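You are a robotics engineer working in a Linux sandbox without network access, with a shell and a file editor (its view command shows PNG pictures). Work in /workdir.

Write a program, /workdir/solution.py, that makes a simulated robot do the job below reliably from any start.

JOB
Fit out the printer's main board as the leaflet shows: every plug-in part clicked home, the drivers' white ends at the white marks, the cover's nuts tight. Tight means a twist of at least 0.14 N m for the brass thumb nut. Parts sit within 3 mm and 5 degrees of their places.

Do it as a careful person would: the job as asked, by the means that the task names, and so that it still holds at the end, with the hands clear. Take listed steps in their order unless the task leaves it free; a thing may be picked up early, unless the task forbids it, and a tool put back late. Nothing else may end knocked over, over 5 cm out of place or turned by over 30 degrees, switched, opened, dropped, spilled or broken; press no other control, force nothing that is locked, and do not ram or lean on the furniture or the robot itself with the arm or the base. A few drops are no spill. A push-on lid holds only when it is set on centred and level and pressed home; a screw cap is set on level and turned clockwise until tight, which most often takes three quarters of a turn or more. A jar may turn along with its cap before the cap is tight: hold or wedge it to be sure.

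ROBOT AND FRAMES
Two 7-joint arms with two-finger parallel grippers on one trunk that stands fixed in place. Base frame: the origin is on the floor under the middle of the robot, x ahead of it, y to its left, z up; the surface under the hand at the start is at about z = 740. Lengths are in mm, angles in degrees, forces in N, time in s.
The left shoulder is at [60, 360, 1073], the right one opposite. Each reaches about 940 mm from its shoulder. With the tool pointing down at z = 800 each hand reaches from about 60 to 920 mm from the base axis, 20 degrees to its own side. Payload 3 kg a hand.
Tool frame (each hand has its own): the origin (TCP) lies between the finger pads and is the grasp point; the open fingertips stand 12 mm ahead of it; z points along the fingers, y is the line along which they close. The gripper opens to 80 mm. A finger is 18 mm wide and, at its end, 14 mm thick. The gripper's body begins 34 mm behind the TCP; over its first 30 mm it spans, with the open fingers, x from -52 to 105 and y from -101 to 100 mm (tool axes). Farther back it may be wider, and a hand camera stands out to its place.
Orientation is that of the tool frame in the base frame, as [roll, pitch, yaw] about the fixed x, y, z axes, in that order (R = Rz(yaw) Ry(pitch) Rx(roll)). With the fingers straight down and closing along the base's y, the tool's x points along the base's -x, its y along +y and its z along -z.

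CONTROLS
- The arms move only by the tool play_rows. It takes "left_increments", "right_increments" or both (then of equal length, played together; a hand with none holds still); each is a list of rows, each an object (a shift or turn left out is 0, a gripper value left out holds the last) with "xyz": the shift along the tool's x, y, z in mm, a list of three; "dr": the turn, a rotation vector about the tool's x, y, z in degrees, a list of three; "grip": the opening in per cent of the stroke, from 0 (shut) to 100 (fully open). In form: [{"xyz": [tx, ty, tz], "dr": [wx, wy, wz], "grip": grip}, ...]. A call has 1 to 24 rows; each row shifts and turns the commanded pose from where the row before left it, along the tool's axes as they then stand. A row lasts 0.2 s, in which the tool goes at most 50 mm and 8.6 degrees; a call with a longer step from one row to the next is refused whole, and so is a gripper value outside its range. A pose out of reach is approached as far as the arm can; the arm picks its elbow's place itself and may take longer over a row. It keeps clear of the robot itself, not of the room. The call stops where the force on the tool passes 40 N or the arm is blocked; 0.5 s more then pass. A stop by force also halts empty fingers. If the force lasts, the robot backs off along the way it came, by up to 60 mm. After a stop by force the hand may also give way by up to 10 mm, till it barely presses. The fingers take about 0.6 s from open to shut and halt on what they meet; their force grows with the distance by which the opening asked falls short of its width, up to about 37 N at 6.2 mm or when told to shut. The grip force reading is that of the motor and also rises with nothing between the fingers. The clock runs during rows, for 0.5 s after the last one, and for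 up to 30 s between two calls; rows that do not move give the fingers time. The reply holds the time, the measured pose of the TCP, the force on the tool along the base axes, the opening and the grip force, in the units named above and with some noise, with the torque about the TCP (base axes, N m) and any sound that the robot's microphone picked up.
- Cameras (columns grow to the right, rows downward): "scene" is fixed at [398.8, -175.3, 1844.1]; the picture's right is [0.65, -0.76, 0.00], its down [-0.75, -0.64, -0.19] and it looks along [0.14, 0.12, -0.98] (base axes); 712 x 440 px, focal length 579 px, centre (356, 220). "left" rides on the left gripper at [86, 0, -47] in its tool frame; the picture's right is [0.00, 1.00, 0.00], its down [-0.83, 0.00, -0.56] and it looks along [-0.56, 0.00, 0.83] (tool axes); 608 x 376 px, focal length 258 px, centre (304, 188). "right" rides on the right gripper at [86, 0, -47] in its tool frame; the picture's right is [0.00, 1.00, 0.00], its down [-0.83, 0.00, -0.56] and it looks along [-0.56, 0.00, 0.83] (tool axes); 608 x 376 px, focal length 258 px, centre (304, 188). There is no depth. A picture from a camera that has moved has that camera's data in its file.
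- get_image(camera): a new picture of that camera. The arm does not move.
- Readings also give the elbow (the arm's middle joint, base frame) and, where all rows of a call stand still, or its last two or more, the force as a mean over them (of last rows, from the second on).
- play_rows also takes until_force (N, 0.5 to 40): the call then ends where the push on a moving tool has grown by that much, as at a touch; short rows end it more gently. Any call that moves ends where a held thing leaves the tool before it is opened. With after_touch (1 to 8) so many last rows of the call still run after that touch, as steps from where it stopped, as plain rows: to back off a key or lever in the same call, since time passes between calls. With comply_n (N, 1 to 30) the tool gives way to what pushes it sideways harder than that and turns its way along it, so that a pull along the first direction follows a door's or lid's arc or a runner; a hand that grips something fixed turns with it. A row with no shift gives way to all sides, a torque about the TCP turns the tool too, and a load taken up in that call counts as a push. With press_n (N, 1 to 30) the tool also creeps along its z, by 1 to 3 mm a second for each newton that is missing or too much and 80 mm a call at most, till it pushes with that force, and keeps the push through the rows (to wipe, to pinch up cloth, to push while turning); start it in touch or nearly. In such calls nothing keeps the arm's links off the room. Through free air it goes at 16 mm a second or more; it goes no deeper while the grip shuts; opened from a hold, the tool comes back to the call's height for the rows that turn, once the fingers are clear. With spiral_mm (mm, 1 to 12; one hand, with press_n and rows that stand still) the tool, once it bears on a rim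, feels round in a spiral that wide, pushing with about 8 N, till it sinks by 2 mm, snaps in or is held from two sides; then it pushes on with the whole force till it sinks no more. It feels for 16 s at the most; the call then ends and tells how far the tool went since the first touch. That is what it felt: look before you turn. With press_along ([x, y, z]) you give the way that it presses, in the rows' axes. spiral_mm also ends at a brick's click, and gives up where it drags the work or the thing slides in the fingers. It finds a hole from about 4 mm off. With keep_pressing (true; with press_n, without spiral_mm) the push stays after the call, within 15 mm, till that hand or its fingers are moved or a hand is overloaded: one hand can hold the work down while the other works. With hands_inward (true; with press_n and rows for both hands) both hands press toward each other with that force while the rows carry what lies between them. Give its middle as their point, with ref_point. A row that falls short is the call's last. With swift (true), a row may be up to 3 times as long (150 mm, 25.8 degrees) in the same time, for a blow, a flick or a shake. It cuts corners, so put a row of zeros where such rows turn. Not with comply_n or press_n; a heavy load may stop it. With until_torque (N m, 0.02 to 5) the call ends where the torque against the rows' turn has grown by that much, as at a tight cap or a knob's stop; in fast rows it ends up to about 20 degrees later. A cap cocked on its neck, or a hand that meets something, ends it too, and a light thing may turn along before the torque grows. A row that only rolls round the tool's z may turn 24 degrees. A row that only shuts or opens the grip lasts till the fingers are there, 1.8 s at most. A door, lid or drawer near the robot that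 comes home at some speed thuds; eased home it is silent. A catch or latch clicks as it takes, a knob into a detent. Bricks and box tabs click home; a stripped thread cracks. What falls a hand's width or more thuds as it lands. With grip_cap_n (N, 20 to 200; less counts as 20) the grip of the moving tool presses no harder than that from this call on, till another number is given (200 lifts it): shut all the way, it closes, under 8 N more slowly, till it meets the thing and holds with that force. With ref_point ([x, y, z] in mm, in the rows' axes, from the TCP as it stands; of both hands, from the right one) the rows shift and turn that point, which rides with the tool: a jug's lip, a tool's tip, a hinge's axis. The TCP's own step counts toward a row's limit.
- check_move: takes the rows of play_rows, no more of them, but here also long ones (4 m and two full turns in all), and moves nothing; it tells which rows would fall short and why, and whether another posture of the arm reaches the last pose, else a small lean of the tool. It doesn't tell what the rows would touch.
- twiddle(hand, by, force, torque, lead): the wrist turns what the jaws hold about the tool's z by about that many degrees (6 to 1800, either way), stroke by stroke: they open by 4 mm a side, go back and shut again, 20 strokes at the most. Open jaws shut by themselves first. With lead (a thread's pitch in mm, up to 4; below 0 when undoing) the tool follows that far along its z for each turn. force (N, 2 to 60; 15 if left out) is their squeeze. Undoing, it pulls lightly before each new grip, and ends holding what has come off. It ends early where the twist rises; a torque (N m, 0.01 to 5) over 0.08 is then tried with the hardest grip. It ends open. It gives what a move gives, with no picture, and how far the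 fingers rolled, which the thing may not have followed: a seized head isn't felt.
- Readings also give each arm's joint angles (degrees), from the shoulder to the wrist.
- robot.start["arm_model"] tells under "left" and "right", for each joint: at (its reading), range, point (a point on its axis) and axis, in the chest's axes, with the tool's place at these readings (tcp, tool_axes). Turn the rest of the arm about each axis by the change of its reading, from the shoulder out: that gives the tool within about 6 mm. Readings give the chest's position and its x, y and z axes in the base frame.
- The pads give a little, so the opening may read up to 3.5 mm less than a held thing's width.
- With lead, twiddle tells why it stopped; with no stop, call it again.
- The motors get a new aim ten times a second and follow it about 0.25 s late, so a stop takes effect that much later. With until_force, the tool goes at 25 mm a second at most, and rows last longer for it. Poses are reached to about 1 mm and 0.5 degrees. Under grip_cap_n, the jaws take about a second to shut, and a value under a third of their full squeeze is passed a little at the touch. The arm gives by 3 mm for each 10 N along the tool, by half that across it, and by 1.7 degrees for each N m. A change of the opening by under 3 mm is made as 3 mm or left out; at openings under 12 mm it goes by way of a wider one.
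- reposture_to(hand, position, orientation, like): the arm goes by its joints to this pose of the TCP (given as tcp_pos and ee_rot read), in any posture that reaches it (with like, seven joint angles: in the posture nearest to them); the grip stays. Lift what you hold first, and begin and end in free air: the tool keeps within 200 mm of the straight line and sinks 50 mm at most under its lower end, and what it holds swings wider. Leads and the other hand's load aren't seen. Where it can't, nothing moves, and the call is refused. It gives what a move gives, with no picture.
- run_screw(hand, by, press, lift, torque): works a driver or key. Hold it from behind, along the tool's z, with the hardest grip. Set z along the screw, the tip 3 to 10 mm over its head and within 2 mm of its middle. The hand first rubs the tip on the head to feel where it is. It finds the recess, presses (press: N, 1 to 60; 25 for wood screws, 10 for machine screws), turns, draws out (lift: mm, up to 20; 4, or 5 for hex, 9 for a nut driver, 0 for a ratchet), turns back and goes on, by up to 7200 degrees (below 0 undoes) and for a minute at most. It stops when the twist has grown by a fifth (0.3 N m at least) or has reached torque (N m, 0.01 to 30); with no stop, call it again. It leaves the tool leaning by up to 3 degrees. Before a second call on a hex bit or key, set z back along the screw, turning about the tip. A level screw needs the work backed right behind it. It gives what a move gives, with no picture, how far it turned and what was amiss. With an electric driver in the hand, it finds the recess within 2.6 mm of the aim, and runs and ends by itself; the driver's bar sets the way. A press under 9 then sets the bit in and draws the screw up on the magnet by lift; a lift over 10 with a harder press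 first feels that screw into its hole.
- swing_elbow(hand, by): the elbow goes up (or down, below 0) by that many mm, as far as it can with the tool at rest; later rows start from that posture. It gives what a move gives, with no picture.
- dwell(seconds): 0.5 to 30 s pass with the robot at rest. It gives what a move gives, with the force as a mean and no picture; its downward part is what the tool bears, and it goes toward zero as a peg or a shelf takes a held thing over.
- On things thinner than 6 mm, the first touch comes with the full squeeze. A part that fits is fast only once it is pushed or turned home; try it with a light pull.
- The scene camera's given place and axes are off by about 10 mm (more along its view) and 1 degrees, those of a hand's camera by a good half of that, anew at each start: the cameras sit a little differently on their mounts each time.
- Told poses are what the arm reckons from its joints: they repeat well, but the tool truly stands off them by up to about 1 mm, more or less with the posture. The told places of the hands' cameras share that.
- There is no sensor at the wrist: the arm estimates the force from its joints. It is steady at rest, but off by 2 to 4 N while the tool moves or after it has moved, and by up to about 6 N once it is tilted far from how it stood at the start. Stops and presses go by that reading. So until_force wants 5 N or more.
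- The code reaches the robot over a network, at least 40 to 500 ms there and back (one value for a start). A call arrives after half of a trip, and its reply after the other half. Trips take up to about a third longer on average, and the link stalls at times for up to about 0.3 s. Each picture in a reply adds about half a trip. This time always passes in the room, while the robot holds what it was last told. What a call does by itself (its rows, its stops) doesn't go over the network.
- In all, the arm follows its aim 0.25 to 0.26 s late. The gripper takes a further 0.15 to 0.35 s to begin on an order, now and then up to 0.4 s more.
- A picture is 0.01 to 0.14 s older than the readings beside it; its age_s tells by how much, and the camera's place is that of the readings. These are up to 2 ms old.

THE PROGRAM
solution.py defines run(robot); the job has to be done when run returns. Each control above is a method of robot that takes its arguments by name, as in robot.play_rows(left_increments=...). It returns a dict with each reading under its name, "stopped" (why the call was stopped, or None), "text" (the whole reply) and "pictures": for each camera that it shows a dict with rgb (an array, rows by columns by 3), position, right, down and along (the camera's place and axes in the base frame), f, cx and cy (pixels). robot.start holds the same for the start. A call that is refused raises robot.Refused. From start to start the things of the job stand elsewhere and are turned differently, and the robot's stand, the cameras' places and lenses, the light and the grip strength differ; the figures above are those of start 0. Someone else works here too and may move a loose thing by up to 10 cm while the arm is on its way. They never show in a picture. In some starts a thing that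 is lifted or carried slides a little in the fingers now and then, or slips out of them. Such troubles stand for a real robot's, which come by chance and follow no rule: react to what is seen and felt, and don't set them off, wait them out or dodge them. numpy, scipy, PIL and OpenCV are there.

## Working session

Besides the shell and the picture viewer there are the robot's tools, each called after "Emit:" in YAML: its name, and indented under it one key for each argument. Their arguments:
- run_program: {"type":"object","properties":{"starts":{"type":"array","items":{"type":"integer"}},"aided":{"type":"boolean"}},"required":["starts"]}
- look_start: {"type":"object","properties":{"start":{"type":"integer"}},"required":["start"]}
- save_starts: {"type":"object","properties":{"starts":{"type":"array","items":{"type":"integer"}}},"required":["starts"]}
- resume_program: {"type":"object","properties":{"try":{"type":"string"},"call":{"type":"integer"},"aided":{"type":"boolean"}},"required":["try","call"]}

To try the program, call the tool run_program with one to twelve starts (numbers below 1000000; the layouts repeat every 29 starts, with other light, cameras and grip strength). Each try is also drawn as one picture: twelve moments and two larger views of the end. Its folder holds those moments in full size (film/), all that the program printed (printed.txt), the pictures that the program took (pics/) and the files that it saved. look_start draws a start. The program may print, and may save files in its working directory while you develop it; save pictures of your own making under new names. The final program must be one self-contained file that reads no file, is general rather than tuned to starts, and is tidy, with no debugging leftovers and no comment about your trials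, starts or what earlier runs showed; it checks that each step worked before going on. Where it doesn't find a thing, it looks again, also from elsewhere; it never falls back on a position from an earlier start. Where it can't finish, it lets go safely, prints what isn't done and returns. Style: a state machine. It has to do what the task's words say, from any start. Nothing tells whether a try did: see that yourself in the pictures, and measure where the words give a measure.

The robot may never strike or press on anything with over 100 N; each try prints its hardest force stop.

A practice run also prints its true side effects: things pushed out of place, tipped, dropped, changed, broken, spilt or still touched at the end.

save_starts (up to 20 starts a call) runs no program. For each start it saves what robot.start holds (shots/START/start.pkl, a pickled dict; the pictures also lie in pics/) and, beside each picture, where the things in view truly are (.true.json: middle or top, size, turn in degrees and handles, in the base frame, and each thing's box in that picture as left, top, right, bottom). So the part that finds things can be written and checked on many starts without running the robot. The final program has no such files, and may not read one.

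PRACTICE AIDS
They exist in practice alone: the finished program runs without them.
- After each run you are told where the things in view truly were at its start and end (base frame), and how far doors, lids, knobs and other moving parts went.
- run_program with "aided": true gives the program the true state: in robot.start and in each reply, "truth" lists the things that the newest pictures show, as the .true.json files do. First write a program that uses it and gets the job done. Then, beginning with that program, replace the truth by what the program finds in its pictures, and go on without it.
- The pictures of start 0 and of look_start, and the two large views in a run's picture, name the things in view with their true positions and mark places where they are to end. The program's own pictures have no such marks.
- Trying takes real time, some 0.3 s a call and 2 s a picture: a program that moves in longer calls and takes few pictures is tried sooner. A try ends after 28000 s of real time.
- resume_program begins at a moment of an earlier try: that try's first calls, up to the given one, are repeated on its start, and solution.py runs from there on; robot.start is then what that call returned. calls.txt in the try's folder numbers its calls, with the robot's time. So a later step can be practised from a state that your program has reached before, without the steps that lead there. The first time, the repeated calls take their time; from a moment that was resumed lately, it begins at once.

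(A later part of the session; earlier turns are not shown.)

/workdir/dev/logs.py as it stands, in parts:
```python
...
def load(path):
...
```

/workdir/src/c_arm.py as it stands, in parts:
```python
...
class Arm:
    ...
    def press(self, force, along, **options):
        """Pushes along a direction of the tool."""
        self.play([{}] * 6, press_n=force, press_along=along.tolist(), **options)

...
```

View /workdir/tmp/a.png

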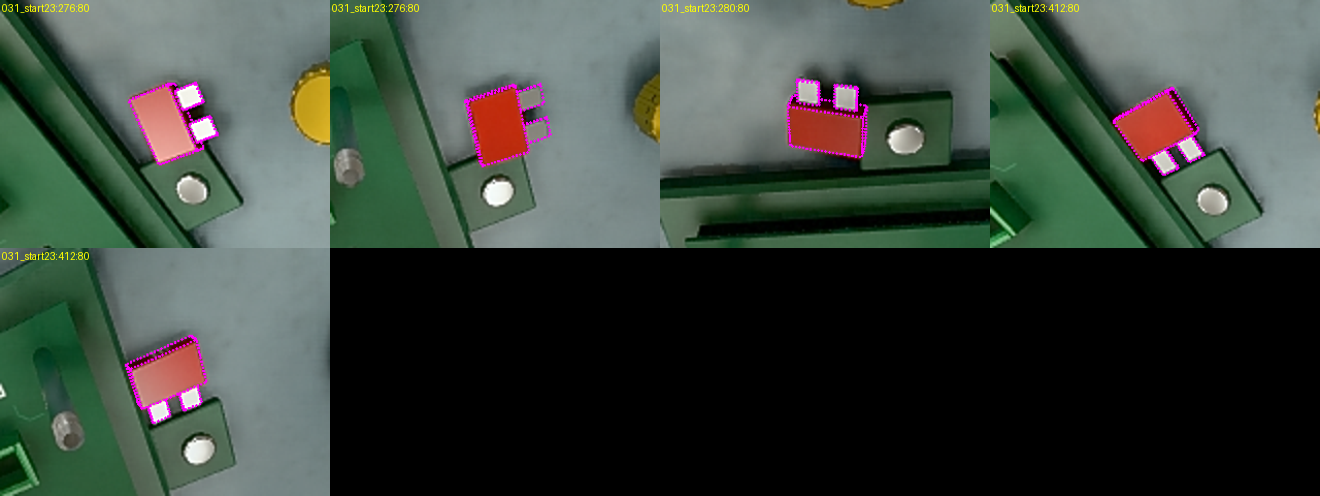

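```bash
cd /workdir && cat > dev/final.py <<'E'
"""final.py RUN: the last true pose of each thing on the board, where it is unusual"""
import sys,glob,pickle,numpy as np,collections
stat=collections.defaultdict(list)
for d in sorted(glob.glob(f'/workdir/runs/{sys.argv[1]}_start*'),key=lambda s:int(s.split('start')[-1])):
    f=open(d+'/log.pkl','rb'); last={}; board=None
    while True:
        try: e=pickle.load(f)
        except Exception: break
        if e['call']=='note':
            if e.get('board') is not None: board=e['board'][:3,3]
            continue
        for x in e['reply'].get('truth') or []:
            if board is None or 'centre' not in x: continue
            c=np.array(x['centre'])-board
            if abs(c[0])<60 and abs(c[1])<85 and e['call']=='get_image':
                seats={'motor driver':[(20,y,11) for y in(56,28,0,-28,-56)],'yellow relay':[(-28,-50,13)],'blue fuse':[(-28,-22,9.5)],'red fuse':[(-28,-3,9.5)],'terminal block':[(-28,24,11.5),(-28,52,11.5)],'fan cover':[(0,0,52)],
                       'spacer sleeve':[(a,b,20) for a in(50,-50) for b in(75,-75)],'brass thumb nut':[(a,b,52) for a in(50,-50) for b in(75,-75)]}.get(x['name'],[])
                for s in seats:
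                    if np.linalg.norm(c-s)<6: last[x['name'],s]=(e['n'],(c-s).round(1),x['tilt'],x['yaw'],x['foot_top_z'])
    for (n,s),v in last.items():
        stat[n].append((v[2],v[1][2],np.hypot(*v[1][:2])))
        if v[2]>2 or abs(v[1][2])>1.3 or np.hypot(*v[1][:2])>1.8: print(d.split('/')[-1],n,s,*v)
for n,v in stat.items():
    v=np.array(v); print(n,len(v),'tilt max',v[:,0].max(),'dz',v[:,1].min(),v[:,1].max(),'dxy max %.1f'%v[:,2].max())
E
python dev/final.py 031; python dev/final.py 023; python dev/calls.py 031_start24 292 303 | cut -c1-300; python - <<'E'
import json,glob
for s in (0,29):
    for p in glob.glob(f'/workdir/shots/{s}/pics/*scene*.true.json'):
        t=json.load(open(p)); t=t if isinstance(t,list) else t.get('things',t); print(s,[(x['name'][:8],x.get('centre')) for x in t][:6])
E
```

```text
031_start20 spacer sleeve (-50, -75, 20) 744 [-0.2 -0.7 -0.1] 180 52.0 [756.0, 796.0]
031_start21 blue fuse (-28, -22, 9.5) 602 [-0.7 -1.1  0.3] 3 90.0 [756.0, 775.0]
031_start23 motor driver (20, 56, 11) 640 [ 0.9 -0.5  1.5] 0 -90.0 [756.0, 778.0]
031_start23 motor driver (20, 28, 11) 640 [ 0.9 -0.5  1.5] 0 -90.0 [756.0, 778.0]
031_start23 motor driver (20, 0, 11) 640 [ 0.9 -0.5  1.5] 1 -91.0 [756.0, 778.0]
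031_start23 motor driver (20, -56, 11) 640 [ 0.9 -0.5  1.5] 1 -90.0 [756.0, 778.0]
031_start23 motor driver (20, -28, 11) 640 [ 0.9 -0.5  1.5] 0 -90.0 [756.0, 778.0]
031_start23 yellow relay (-28, -50, 13) 640 [ 0.9 -0.5  1.5] 0 -90.0 [756.0, 782.0]
031_start23 blue fuse (-28, -22, 9.5) 640 [ 0.9 -0.5  2. ] 2 -90.0 [756.0, 776.0]
031_start24 blue fuse (-28, -22, 9.5) 665 [-0.3  0.4  1.5] 4 90.0 [757.0, 777.0]
031_start24 red fuse (-28, -3, 9.5) 665 [-0.3  1.4  0.5] 4 -90.0 [756.0, 775.0]
031_start24 spacer sleeve (50, -75, 20) 665 [-0.3  0.4 -0. ] 180 74.0 [756.0, 796.0]
031_start25 blue fuse (-28, -22, 9.5) 667 [ 0.2 -0.2  0.9] 4 -90.0 [756.0, 776.0]
031_start26 blue fuse (-28, -22, 9.5) 566 [-1.  -1.4 -0.2] 3 -90.0 [756.0, 775.0]
031_start26 red fuse (-28, -3, 9.5) 566 [-1.  -1.4 -0.2] 3 -90.0 [756.0, 775.0]
031_start27 blue fuse (-28, -22, 9.5) 586 [-0.  -0.1  0.7] 4 90.0 [756.0, 775.0]
031_start30 red fuse (-28, -3, 9.5) 784 [-1.  -0.4  0.1] 3 -89.0 [756.0, 776.0]
031_start30 spacer sleeve (50, 75, 20) 784 [-1.  -0.4 -0.4] 180 -22.0 [756.0, 796.0]
031_start31 red fuse (-28, -3, 9.5) 697 [-0.5 -0.1 -0.1] 3 90.0 [756.0, 775.0]
motor driver 60 tilt max 2.0 dz -0.5 1.5 dxy max 1.7
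yellow relay 12 tilt max 2.0 dz -0.5 1.5 dxy max 1.7
blue fuse 12 tilt max 4.0 dz -1.0 2.0 dxy max 1.7
red fuse 11 tilt max 4.0 dz -1.0 0.7 dxy max 1.7
terminal block 22 tilt max 0.0 dz 0.0 1.1 dxy max 1.7
spacer sleeve 44 tilt max 180.0 dz -0.5 0.6 dxy max 1.7
fan cover 11 tilt max 0.0 dz -0.5 0.6 dxy max 1.4
brass thumb nut 14 tilt max 0.0 dz -0.5 0.6 dxy max 1.7
023_start5 motor driver (20, 56, 11) 671 [-0.2 -0.4  0.3] 3 -91.0 [756.0, 778.0]
023_start5 red fuse (-28, -3, 9.5) 671 [-0.2 -0.4 -0.2] 3 -90.0 [756.0, 775.0]
023_start6 blue fuse (-28, -22, 9.5) 506 [ 0.1 -0.2 -0.3] 4 90.0 [756.0, 775.0]
023_start7 terminal block (-28, 24, 11.5) 700 [-0.5 -0.4  1.4] 0 -90.0 [756.0, 779.0]
023_start7 terminal block (-28, 52, 11.5) 700 [-0.5 -0.4  1.4] 0 90.0 [756.0, 779.0]
023_start8 red fuse (-28, -3, 9.5) 594 [ 0.1  0.5 -0.2] 4 -90.0 [756.0, 775.0]
023_start9 blue fuse (-28, -22, 9.5) 574 [-0.3 -0.2 -1.1] 3 -90.0 [756.0, 775.0]
023_start9 red fuse (-28, -3, 9.5) 574 [-0.3  0.8 -1.1] 4 -90.0 [756.0, 775.0]
023_start10 red fuse (-28, -3, 9.5) 624 [-0.4  0.5  1. ] 4 -90.0 [756.0, 775.0]
023_start11 red fuse (-28, -3, 9.5) 663 [-0.2 -0.6 -0.3] 3 -90.0 [756.0, 775.0]
023_start12 yellow relay (-28, -50, 13) 591 [0.  0.3 0.2] 3 89.0 [756.0, 783.0]
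023_start13 blue fuse (-28, -22, 9.5) 608 [-0.1 -0.3 -0.2] 3 -90.0 [756.0, 775.0]
motor driver 50 tilt max 3.0 dz -0.6 0.9 dxy max 1.0
yellow relay 10 tilt max 3.0 dz -0.6 0.9 dxy max 0.7
blue fuse 10 tilt max 4.0 dz -1.1 0.8 dxy max 1.0
red fuse 10 tilt max 4.0 dz -1.1 1.0 dxy max 1.0
terminal block 19 tilt max 0.0 dz -0.1 1.4 dxy max 1.0
spacer sleeve 36 tilt max 0.0 dz -0.6 0.9 dxy max 1.5
fan cover 9 tilt max 0.0 dz -0.6 0.9 dxy max 1.6
brass thumb nut 12 tilt max 0.0 dz -0.6 0.9 dxy max 1.0
292 pic left
293 l 2 [ 0.   0.5 10.5]  {'until_force': 8} t 566.4 [602.2, -140.4, 792.8] [-180.0, -0.2, 89.9] F [0.3, 0.1, -0.5] g 17.7  
294 l 2 [-0.3  0.1 -0.9]   t 567.5 [602.6, -140.7, 793.2] [-180.0, -0.3, 89.9] F [0.6, 0.2, -0.8] g 17.7  
295 l 2 [-0.1 -0.2 -0.6]   t 568.7 [602.9, -141.1, 793.6] [-180.0, -0.3, 89.9] F [0.5, 0.3, -0.7] g 17.7  
296 l 2 [-0.1  0.  15.8]  {'until_force': 7} t 570.1 [602.4, -141.3, 787.1] [-180.0, -0.3, 89.9] F [1.4, 0.5, -0.4] g 17.7  stopped in row 1 (left hand): the force on the tool changed by as much as was asked; the commanded pose now lies on the row's line, as far along as the tool got
-- insert
297 l 6 [0 0 0]  {'press_n': 25.0} t 572.0 [603.2, -143.2, 787.0] [179.8, 0.0, 89.9] F [-7.8, 7.7, 24.7] g 17.7  
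298 l 6 [0 0 0]  {'press_n': 25.0, 'spiral_mm': 4} t 575.2 [602.1, -141.6, 782.2] [179.5, -0.2, 89.9] F [1.2, 0.1, 0.3] g 17.7  the left tool went since the first touch: [-1.2, 1.3, -4.9] | heard: snap | stopped in row 6 (left hand): the force on the tool passed its limit at 40 N (the readings are f
-- check
299 l 1 [0 0 0] [26] {'grip_cap_n': 200} t 577.0 [602.2, -141.7, 782.6] [179.5, -0.2, 89.9] F [0.5, 0.2, 0.4] g 25.6  
300 l 3 [  0.2   0.4 -45. ]   t 578.4 [601.9, -141.6, 827.5] [179.5, -0.2, 89.9] F [0.8, 1.0, 0.1] g 25.6  
301 pic left
-- choose
-- look
302 l 16 [263.4 290.9 -17.6] [80]  t 583.4 [656.0, 289.0, 846.8] [180.0, 0.2, 178.5] F [-0.4, 0.7, -1.0] g 80.0  
303 pic left
0 [('spacer s', [739.0, -41.0, 760.0]), ('spacer s', [814.0, 14.0, 760.0]), ('spacer s', [444.0, -50.0, 760.0]), ('spacer s', [517.0, -114.0, 760.0]), ('fan cove', [710.0, -392.0, 752.0]), ('motor dr', [375.0, 191.0, 751.0])]
```

```bash
cd /workdir && cat > tmp/q2.py <<'E'
import sys,glob,pickle,numpy as np,collections
np.set_printoptions(suppress=True,linewidth=200,precision=1)
rows=[]
for d in sorted(sum([glob.glob(f'/workdir/runs/{r}_start*') for r in sys.argv[1:]],[])):
    try: f=open(d+'/log.pkl','rb')
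    except Exception: continue
    prev=None; state=None; cur=None; pend=None
    while True:
        try: e=pickle.load(f)
        except Exception: break
        if e['call']=='note':
            state=e['state']; 
            if state=='insert': cur=e
            continue
        r=e['reply']
        if e['call']=='play_rows' and state=='insert' and 'press_n' in e['args'] and e['args']['press_n']>20:
            s='left' if 'left_increments' in e['args'] else 'right'
            p0,p1=np.array(prev[s+'_tcp_pos']),np.array(r[s+'_tcp_pos']); out=(p1-[60,360 if s=='left' else -360,0])[:2]; out/=np.linalg.norm(out); B=np.array([out,[-out[1],out[0]]])
            seat=(cur['board']@cur['place'])[:3,3]
            pend=dict(run=d.split('/')[-1],n=e['n'],kind=cur['load'][0],s=s,d=B@(p1-p0)[:2],F=B@np.array(r[s+'_wrist_force'])[:2],Fz=r[s+'_wrist_force'][2],snap='snap' in r['text'] or 'click' in r['text'],spiral='spiral_mm' in e['args'],stop=bool(r['stopped']),seat=seat,off=(p1-seat),rot=r[s+'_ee_rot'],tilt=None)
            rows.append(pend)
        if e['call']=='get_image' and pend and state=='check':
            for x in r.get('truth') or []:
                if 'centre' in x and np.linalg.norm(np.array(x['centre'])[:2]-pend['seat'][:2])<4 and x['name']!='fan cover': pend['tilt']=x['tilt']; pend['c']=x['centre']; pend['ft']=x['foot_top_z']
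            pend=None
        if e['call']!='get_image': prev=r
pickle.dump(rows,open('/workdir/tmp/press.pkl','wb'))
for k in sorted({r['kind'] for r in rows}):
    a=[r for r in rows if r['kind']==k and not r['spiral'] and not r['stop']]
    print(k,len(a),'snap',sum(r['snap'] for r in a),'d',np.mean([r['d'] for r in a],0),np.std([r['d'] for r in a],0),'F',np.mean([r['F'] for r in a],0),np.std([r['F'] for r in a],0),'tilts',sorted(collections.Counter(r['tilt'] for r in rows if r['kind']==k and r['tilt'] is not None).items()), 'stops',sum(r['stop'] for r in rows if r['kind']==k),'spirals',sum(r['spiral'] for r in rows if r['kind']==k))
for r in rows:
    if 'fuse' in r['kind'] and r['tilt'] is not None: print(r['run'],r['n'],r['kind'][:3],r['s'][0],'off',r['off'],'F',r['F'],'sp' if r['spiral'] else '','stop' if r['stop'] else '','tilt',r['tilt'],r['c'],r['ft'])
E
python tmp/q2.py 023 026 031
```

```text
blue fuse 27 snap 25 d [0.5 0. ] [0.6 0.8] F [-10.3  -0.5] [2.3 1.7] tilts [(0, 2), (1, 9), (2, 7), (3, 5), (4, 4)] stops 2 spirals 2
driver 138 snap 136 d [0.1 0. ] [0.3 0.3] F [-13.2   0.1] [2.1 1.4] tilts [(0, 92), (1, 42), (2, 3), (3, 1)] stops 2 spirals 2
red fuse 25 snap 24 d [0.4 0.1] [0.4 0.5] F [-11.1   0.1] [1.7 1.5] tilts [(0, 6), (1, 5), (2, 6), (3, 5), (4, 4)] stops 2 spirals 1
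relay 28 snap 27 d [ 0.1 -0. ] [0.4 0.3] F [-11.2  -0.3] [1.6 1.6] tilts [(0, 19), (1, 5), (2, 2), (3, 1)] stops 1 spirals 1
terminal block 61 snap 36 d [0.2 0. ] [0.4 0.2] F [-10.4  -0.4] [3.3 1.3] tilts [(0, 50)] stops 11 spirals 22
023_start10 305 blu r off [ 0.4  0.2 26.8] F [-6.6 -2.1]   tilt 2 [602.0, -142.0, 765.0] [756.0, 775.0]
023_start10 343 red r off [ 0.4  0.4 27.2] F [-11.4  -2.1]   tilt 4 [602.0, -122.0, 766.0] [756.0, 775.0]
023_start11 292 blu r off [ 0.4  0.8 22.7] F [-12.9   1.6]   tilt 1 [652.0, -192.0, 766.0] [756.0, 775.0]
023_start11 343 red r off [ 0.   1.6 22.6] F [-10.5   1.4]   tilt 3 [652.0, -173.0, 765.0] [756.0, 775.0]
023_start12 239 blu r off [ 0.   0.4 26.1] F [-10.   -1.6]   tilt 1 [602.0, -42.0, 765.0] [756.0, 775.0]
023_start12 280 red r off [ 0.2  0.2 25.7] F [-10.5  -1.3]   tilt 0 [602.0, -23.0, 765.0] [756.0, 775.0]
023_start13 263 blu r off [ 0.5  1.5 22.9] F [-5.   2.3]   tilt 3 [602.0, -42.0, 765.0] [756.0, 775.0]
023_start13 302 red r off [ 0.3  0.1 25.7] F [-7.8  0.5]   tilt 1 [602.0, -23.0, 765.0] [756.0, 775.0]
023_start4 269 blu r off [-0.2 -0.1 26.4] F [-11.4   0.5]   tilt 1 [652.0, 8.0, 765.0] [756.0, 775.0]
023_start4 319 red l off [ 0.1  0.7 25.7] F [-14.3   2.9]   tilt 1 [652.0, 27.0, 766.0] [756.0, 776.0]
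023_start5 239 blu r off [ 0.7  0.3 26.1] F [-7.9 -2.8]   tilt 1 [652.0, -92.0, 766.0] [756.0, 775.0]
023_start5 276 red r off [ 0.  -0.2 26.5] F [-10.9  -1.4]   tilt 3 [652.0, -73.0, 765.0] [756.0, 775.0]
023_start6 278 blu l off [ 0.1 -2.1 24.4] F [-8.  -2.1]   tilt 4 [602.0, -192.0, 765.0] [756.0, 775.0]
023_start6 314 red r off [ 0.4  0.2 25.8] F [-13.2  -0.4]   tilt 0 [602.0, -173.0, 765.0] [756.0, 775.0]
023_start7 289 blu r off [-0.2  0.4 25.7] F [-10.8   0.9]   tilt 2 [602.0, -142.0, 765.0] [756.0, 775.0]
023_start7 345 red l off [-0.4  1.  26.5] F [-0.7  1.1] sp stop tilt 2 [602.0, -123.0, 765.0] [756.0, 775.0]
023_start8 245 blu r off [ 0.1  0.2 26. ] F [-15.2  -0.7]   tilt 2 [602.0, -42.0, 765.0] [756.0, 775.0]
023_start8 283 red r off [ 0.3 -0.3 26.1] F [-14.9  -0.1]   tilt 4 [602.0, -22.0, 765.0] [756.0, 775.0]
023_start9 248 blu r off [ 0.2  0.3 25.9] F [-11.1  -0.2]   tilt 3 [602.0, -42.0, 765.0] [756.0, 775.0]
023_start9 286 red r off [ 0.3  1.9 23.2] F [-11.1   2.4]   tilt 4 [602.0, -22.0, 765.0] [756.0, 775.0]
026_start14 342 blu r off [ 0.4  0.5 26. ] F [-10.5   0.3]   tilt 2 [602.0, -42.0, 765.0] [756.0, 775.0]
026_start14 379 red r off [-0.1 -1.  25.8] F [-12.3  -0.3]   tilt 1 [602.0, -23.0, 765.0] [756.0, 775.0]
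026_start15 385 blu l off [ 0.1  0.1 25.9] F [-9.7  0.8]   tilt 1 [652.0, -92.0, 765.0] [756.0, 775.0]
026_start15 493 red r off [-0.2  0.2 26.1] F [-11.4  -2. ]   tilt 2 [652.0, -73.0, 765.0] [756.0, 775.0]
026_start17 240 blu r off [-0.1  0.2 26. ] F [-9.9  1.2]   tilt 1 [652.0, -92.0, 766.0] [756.0, 775.0]
026_start17 283 red r off [ 0.5  0.1 22.9] F [-12.8  -2.3]   tilt 0 [652.0, -73.0, 766.0] [756.0, 776.0]
026_start18 408 blu r off [-0.   0.2 25.5] F [-11.1  -0.4]   tilt 2 [602.0, -142.0, 766.0] [756.0, 776.0]
026_start18 460 red r off [ 0.4  0.2 25.7] F [-9.8 -0.3]   tilt 0 [602.0, -123.0, 765.0] [756.0, 775.0]
026_start19 388 blu l off [-0.1 -0.4 25.7] F [-14.   -2.9]   tilt 3 [602.0, -142.0, 765.0] [756.0, 775.0]
026_start19 532 red r off [ 0.4  0.2 26. ] F [-8.3 -0.2]   tilt 2 [602.0, -123.0, 765.0] [756.0, 775.0]
031_start20 267 blu r off [ 0.2  0.6 25.6] F [-11.7   1.9]   tilt 0 [602.0, -42.0, 765.0] [756.0, 775.0]
031_start20 304 red r off [ 0.2  0.5 25.8] F [-12.8   1.1]   tilt 1 [602.0, -23.0, 765.0] [756.0, 775.0]
031_start21 254 blu l off [ 0.2 -0.2 24.9] F [-14.2  -0.9]   tilt 3 [602.0, -142.0, 766.0] [756.0, 775.0]
031_start21 287 red r off [ 0.  -0.1 25.6] F [-9.2  1.4]   tilt 0 [602.0, -123.0, 765.0] [756.0, 775.0]
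031_start22 270 blu r off [ 0.  -0.  26.1] F [-10.7  -0.8]   tilt 1 [602.0, -142.0, 765.0] [756.0, 775.0]
031_start22 324 red r off [-0.   0.1 24.6] F [-11.2  -0.9]   tilt 2 [602.0, -123.0, 765.0] [756.0, 775.0]
031_start23 270 blu r off [ 0.5  0.9 25.5] F [-9.3 -0.9]   tilt 2 [602.0, -42.0, 766.0] [756.0, 776.0]
031_start24 298 blu l off [-0.2 -0.6 28. ] F [0.8 0.9] sp stop tilt 4 [602.0, -142.0, 767.0] [757.0, 777.0]
031_start24 332 red r off [ 0.1  0.3 26.3] F [-11.    3.2]   tilt 4 [602.0, -122.0, 766.0] [756.0, 775.0]
031_start25 229 blu r off [ 0.2  0.9 24.9] F [-9.1 -1.1]   tilt 4 [602.0, -92.0, 766.0] [756.0, 776.0]
031_start25 284 red l off [ 0.1  0.5 26.2] F [-10.9   1.8]   tilt 2 [602.0, -73.0, 765.0] [756.0, 775.0]
031_start26 222 blu r off [ 0.   0.7 26.4] F [ 0.8 -1. ] sp stop tilt 3 [602.0, -42.0, 765.0] [756.0, 775.0]
031_start26 262 red r off [ 0.1  1.4 22.9] F [-0.3  1.5]  stop tilt 3 [602.0, -23.0, 765.0] [756.0, 775.0]
031_start27 256 blu l off [ 0.  -2.3 23.7] F [-7.9 -5.6]   tilt 4 [602.0, -192.0, 766.0] [756.0, 775.0]
031_start27 292 red r off [ 0.1  0.2 25.6] F [-11.5  -2. ]   tilt 1 [602.0, -173.0, 766.0] [756.0, 776.0]
031_start28 260 blu r off [ 0.3  0.6 25.9] F [-9.2 -1. ]   tilt 1 [652.0, -142.0, 765.0] [756.0, 775.0]
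031_start28 299 red r off [ 0.1 -0.7 25.9] F [-8.2 -1.7]   tilt 2 [652.0, -123.0, 766.0] [756.0, 776.0]
031_start29 289 blu r off [ 0.2 -0.  25.5] F [-11.5   0.3]   tilt 1 [602.0, -142.0, 765.0] [756.0, 775.0]
031_start29 326 red r off [ 0.5  0.5 25.6] F [-11.3   1.2]   tilt 0 [602.0, -123.0, 765.0] [756.0, 775.0]
031_start30 305 blu r off [-0.3  0.2 24.9] F [-11.9   1.3]   tilt 2 [602.0, -142.0, 765.0] [756.0, 775.0]
031_start30 375 red r off [ 0.3  0.9 26.9] F [-11.6  -0.1]   tilt 3 [602.0, -123.0, 766.0] [756.0, 776.0]
031_start31 299 blu l off [ 0.1 -1.  24.9] F [-10.4  -2.5]   tilt 0 [602.0, -142.0, 765.0] [756.0, 775.0]
031_start31 352 red l off [-0.1 -1.3 25. ] F [-10.7   0.5]   tilt 3 [602.0, -123.0, 765.0] [756.0, 775.0]
```

```bash
cd /workdir && python - <<'E'
import pickle,numpy as np
np.set_printoptions(suppress=True,linewidth=200,precision=1)
rows=pickle.load(open('tmp/press.pkl','rb'))
for r in rows:
    if r['run'][:3]=='031' and ('term' in r['kind'] or r['spiral'] or r['stop'] or not r['snap']): print(r['run'],r['n'],r['kind'][:6],r['s'][0],'off',r['off'],'F',r['F'],r['Fz'],'snap' if r['snap'] else '','sp' if r['spiral'] else '','stop' if r['stop'] else '',r.get('ft',''))
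E
python dev/calls.py 031_start22 340 348 | cut -c1-300
```

```text
031_start20 339 termin r off [-0.2 -0.3 24. ] F [-11.2   0.3] 24.4 snap   [756.0, 779.0]
031_start20 429 termin r off [-0.1  0.3 24. ] F [-11.7  -0.1] 25.9 snap   [756.0, 779.0]
031_start21 311 termin r off [-0.   0.4 22.9] F [-11.3   2.4] 25.2 snap   [756.0, 779.0]
031_start21 330 termin r off [ 0.3 -0.5 23.9] F [-10.8   0.8] 25.9 snap   [756.0, 779.0]
031_start22 345 termin r off [-0.   0.3 23.6] F [-11.1  -2.4] 24.1 snap   [756.0, 779.0]
031_start22 365 termin r off [ 0.2  0.3 24. ] F [-10.3  -0.8] 25.7 snap   [756.0, 779.0]
031_start24 236 relay r off [-0.2 -0.3 34.2] F [-11.3   1.2] 25.5    
031_start24 237 relay r off [-0.8  2.1 34.1] F [-2.   0.1] 0.2  sp stop 
031_start24 297 blue f l off [ 0.9 -2.2 32.8] F [-11.    0.3] 24.7    
031_start24 298 blue f l off [-0.2 -0.6 28. ] F [0.8 0.9] 0.3 snap sp stop [757.0, 777.0]
031_start24 353 termin r off [ 0.1 -0.8 24.3] F [-12.2   1.8] 24.4 snap   [756.0, 779.0]
031_start24 390 termin r off [ 0.3  0.2 26. ] F [-12.5  -1. ] 25.3 snap   [756.0, 779.0]
031_start25 309 termin r off [ 0.3  0.2 24.1] F [-10.7  -2.2] 24.3 snap   [756.0, 779.0]
031_start25 328 termin r off [ 0.  -0.2 23.7] F [-10.5   0.2] 23.8 snap   [756.0, 779.0]
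031_start26 221 blue f r off [ 0.2  1.2 28.4] F [-7.8  1.3] 23.9    
031_start26 222 blue f r off [ 0.   0.7 26.4] F [ 0.8 -1. ] 1.1 snap sp stop [756.0, 775.0]
031_start26 262 red fu r off [ 0.1  1.4 22.9] F [-0.3  1.5] 2.4 snap  stop [756.0, 775.0]
031_start26 283 termin r off [-0.4  0.3 23.8] F [-10.    0.9] 24.7 snap   [756.0, 779.0]
031_start26 303 termin r off [-0.   0.5 24.1] F [-12.9  -0.9] 26.3 snap   [756.0, 779.0]
031_start27 314 termin r off [ 0.8 -1.  30.8] F [-11.4  -0. ] 25.7    
031_start27 315 termin r off [ 0.  -0.4 23.3] F [-0.8 -0.2] -0.2 snap sp stop [756.0, 779.0]
031_start27 334 termin r off [ 0.2 -0.9 23. ] F [-12.8  -1.5] 24.5 snap   [756.0, 779.0]
031_start28 321 termin r off [ 0.3  0.1 22.4] F [-3.9  1.1] 8.2 snap   [756.0, 779.0]
031_start28 355 termin r off [ 0.1  0.1 32.1] F [-12.9  -1.3] 25.1    
031_start28 356 termin r off [-0.7 -0.1 24.2] F [ 1.2 -0.8] 0.3 snap sp stop [756.0, 779.0]
031_start29 346 termin r off [ 0.4 -0.1 24.1] F [-10.4   0.5] 24.8 snap   [756.0, 779.0]
031_start29 383 termin r off [ 0.3  0.4 23.9] F [-11.4   2.2] 24.4 snap   [756.0, 779.0]
031_start30 413 termin l off [ 0.4 -0.5 23.9] F [-14.3  -0.2] 24.5 snap   [756.0, 779.0]
031_start30 459 termin l off [ 0.7  0.1 31.6] F [-16.7  -0.5] 24.7    
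031_start30 460 termin l off [-0.4  0.4 24.1] F [-0.6 -0.9] 0.4 snap sp stop [756.0, 779.0]
031_start31 375 termin r off [ 0.1 -0.1 24. ] F [-9.6 -0.6] 25.6 snap   [756.0, 779.0]
031_start31 411 termin r off [-0.1 -0.9 23.8] F [-11.    0.1] 24.5 snap   [756.0, 779.0]
340 pic right
341 r 2 [-0.2 -0.2 10.7]  {'until_force': 8} t 616.7 [602.7, -96.1, 791.2] [-179.9, 0.1, -89.8] F [0.4, -0.1, 2.2] g 11.5  
342 r 2 [-0.2 -0.2 -0.5]   t 617.8 [603.1, -95.4, 791.5] [-179.9, 0.1, -89.8] F [0.1, -0.4, 1.2] g 11.5  
343 r 2 [ 0.4  0.1 -0.3]   t 618.8 [603.0, -95.4, 791.4] [-179.9, 0.1, -89.8] F [0.0, -0.4, 1.3] g 11.5  
344 r 2 [ 0.  0. 15.]  {'until_force': 7} t 619.9 [602.4, -95.6, 786.8] [-179.9, 0.1, -89.8] F [-0.2, -1.5, 0.5] g 11.5  stopped in row 1 (right hand): the force on the tool passed its limit at 40 N (the readings are from after the stop); the commanded pose is now the measured one
-- insert
345 r 6 [0 0 0]  {'press_n': 25.0} t 621.7 [602.8, -95.8, 779.5] [180.0, 0.1, -89.8] F [-8.9, -7.0, 24.1] g 11.5  heard: snap
-- check
346 r 1 [0 0 0] [20] {'grip_cap_n': 200} t 623.3 [602.7, -95.9, 779.4] [180.0, 0.1, -89.8] F [-0.7, -2.7, 1.0] g 19.3  
347 r 3 [ -0.1   0.  -45. ]   t 624.5 [603.0, -95.2, 814.2] [-179.9, 0.1, -89.8] F [0.4, -1.8, -0.2] g 19.3  
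348 pic right
-- choose
-- look
```

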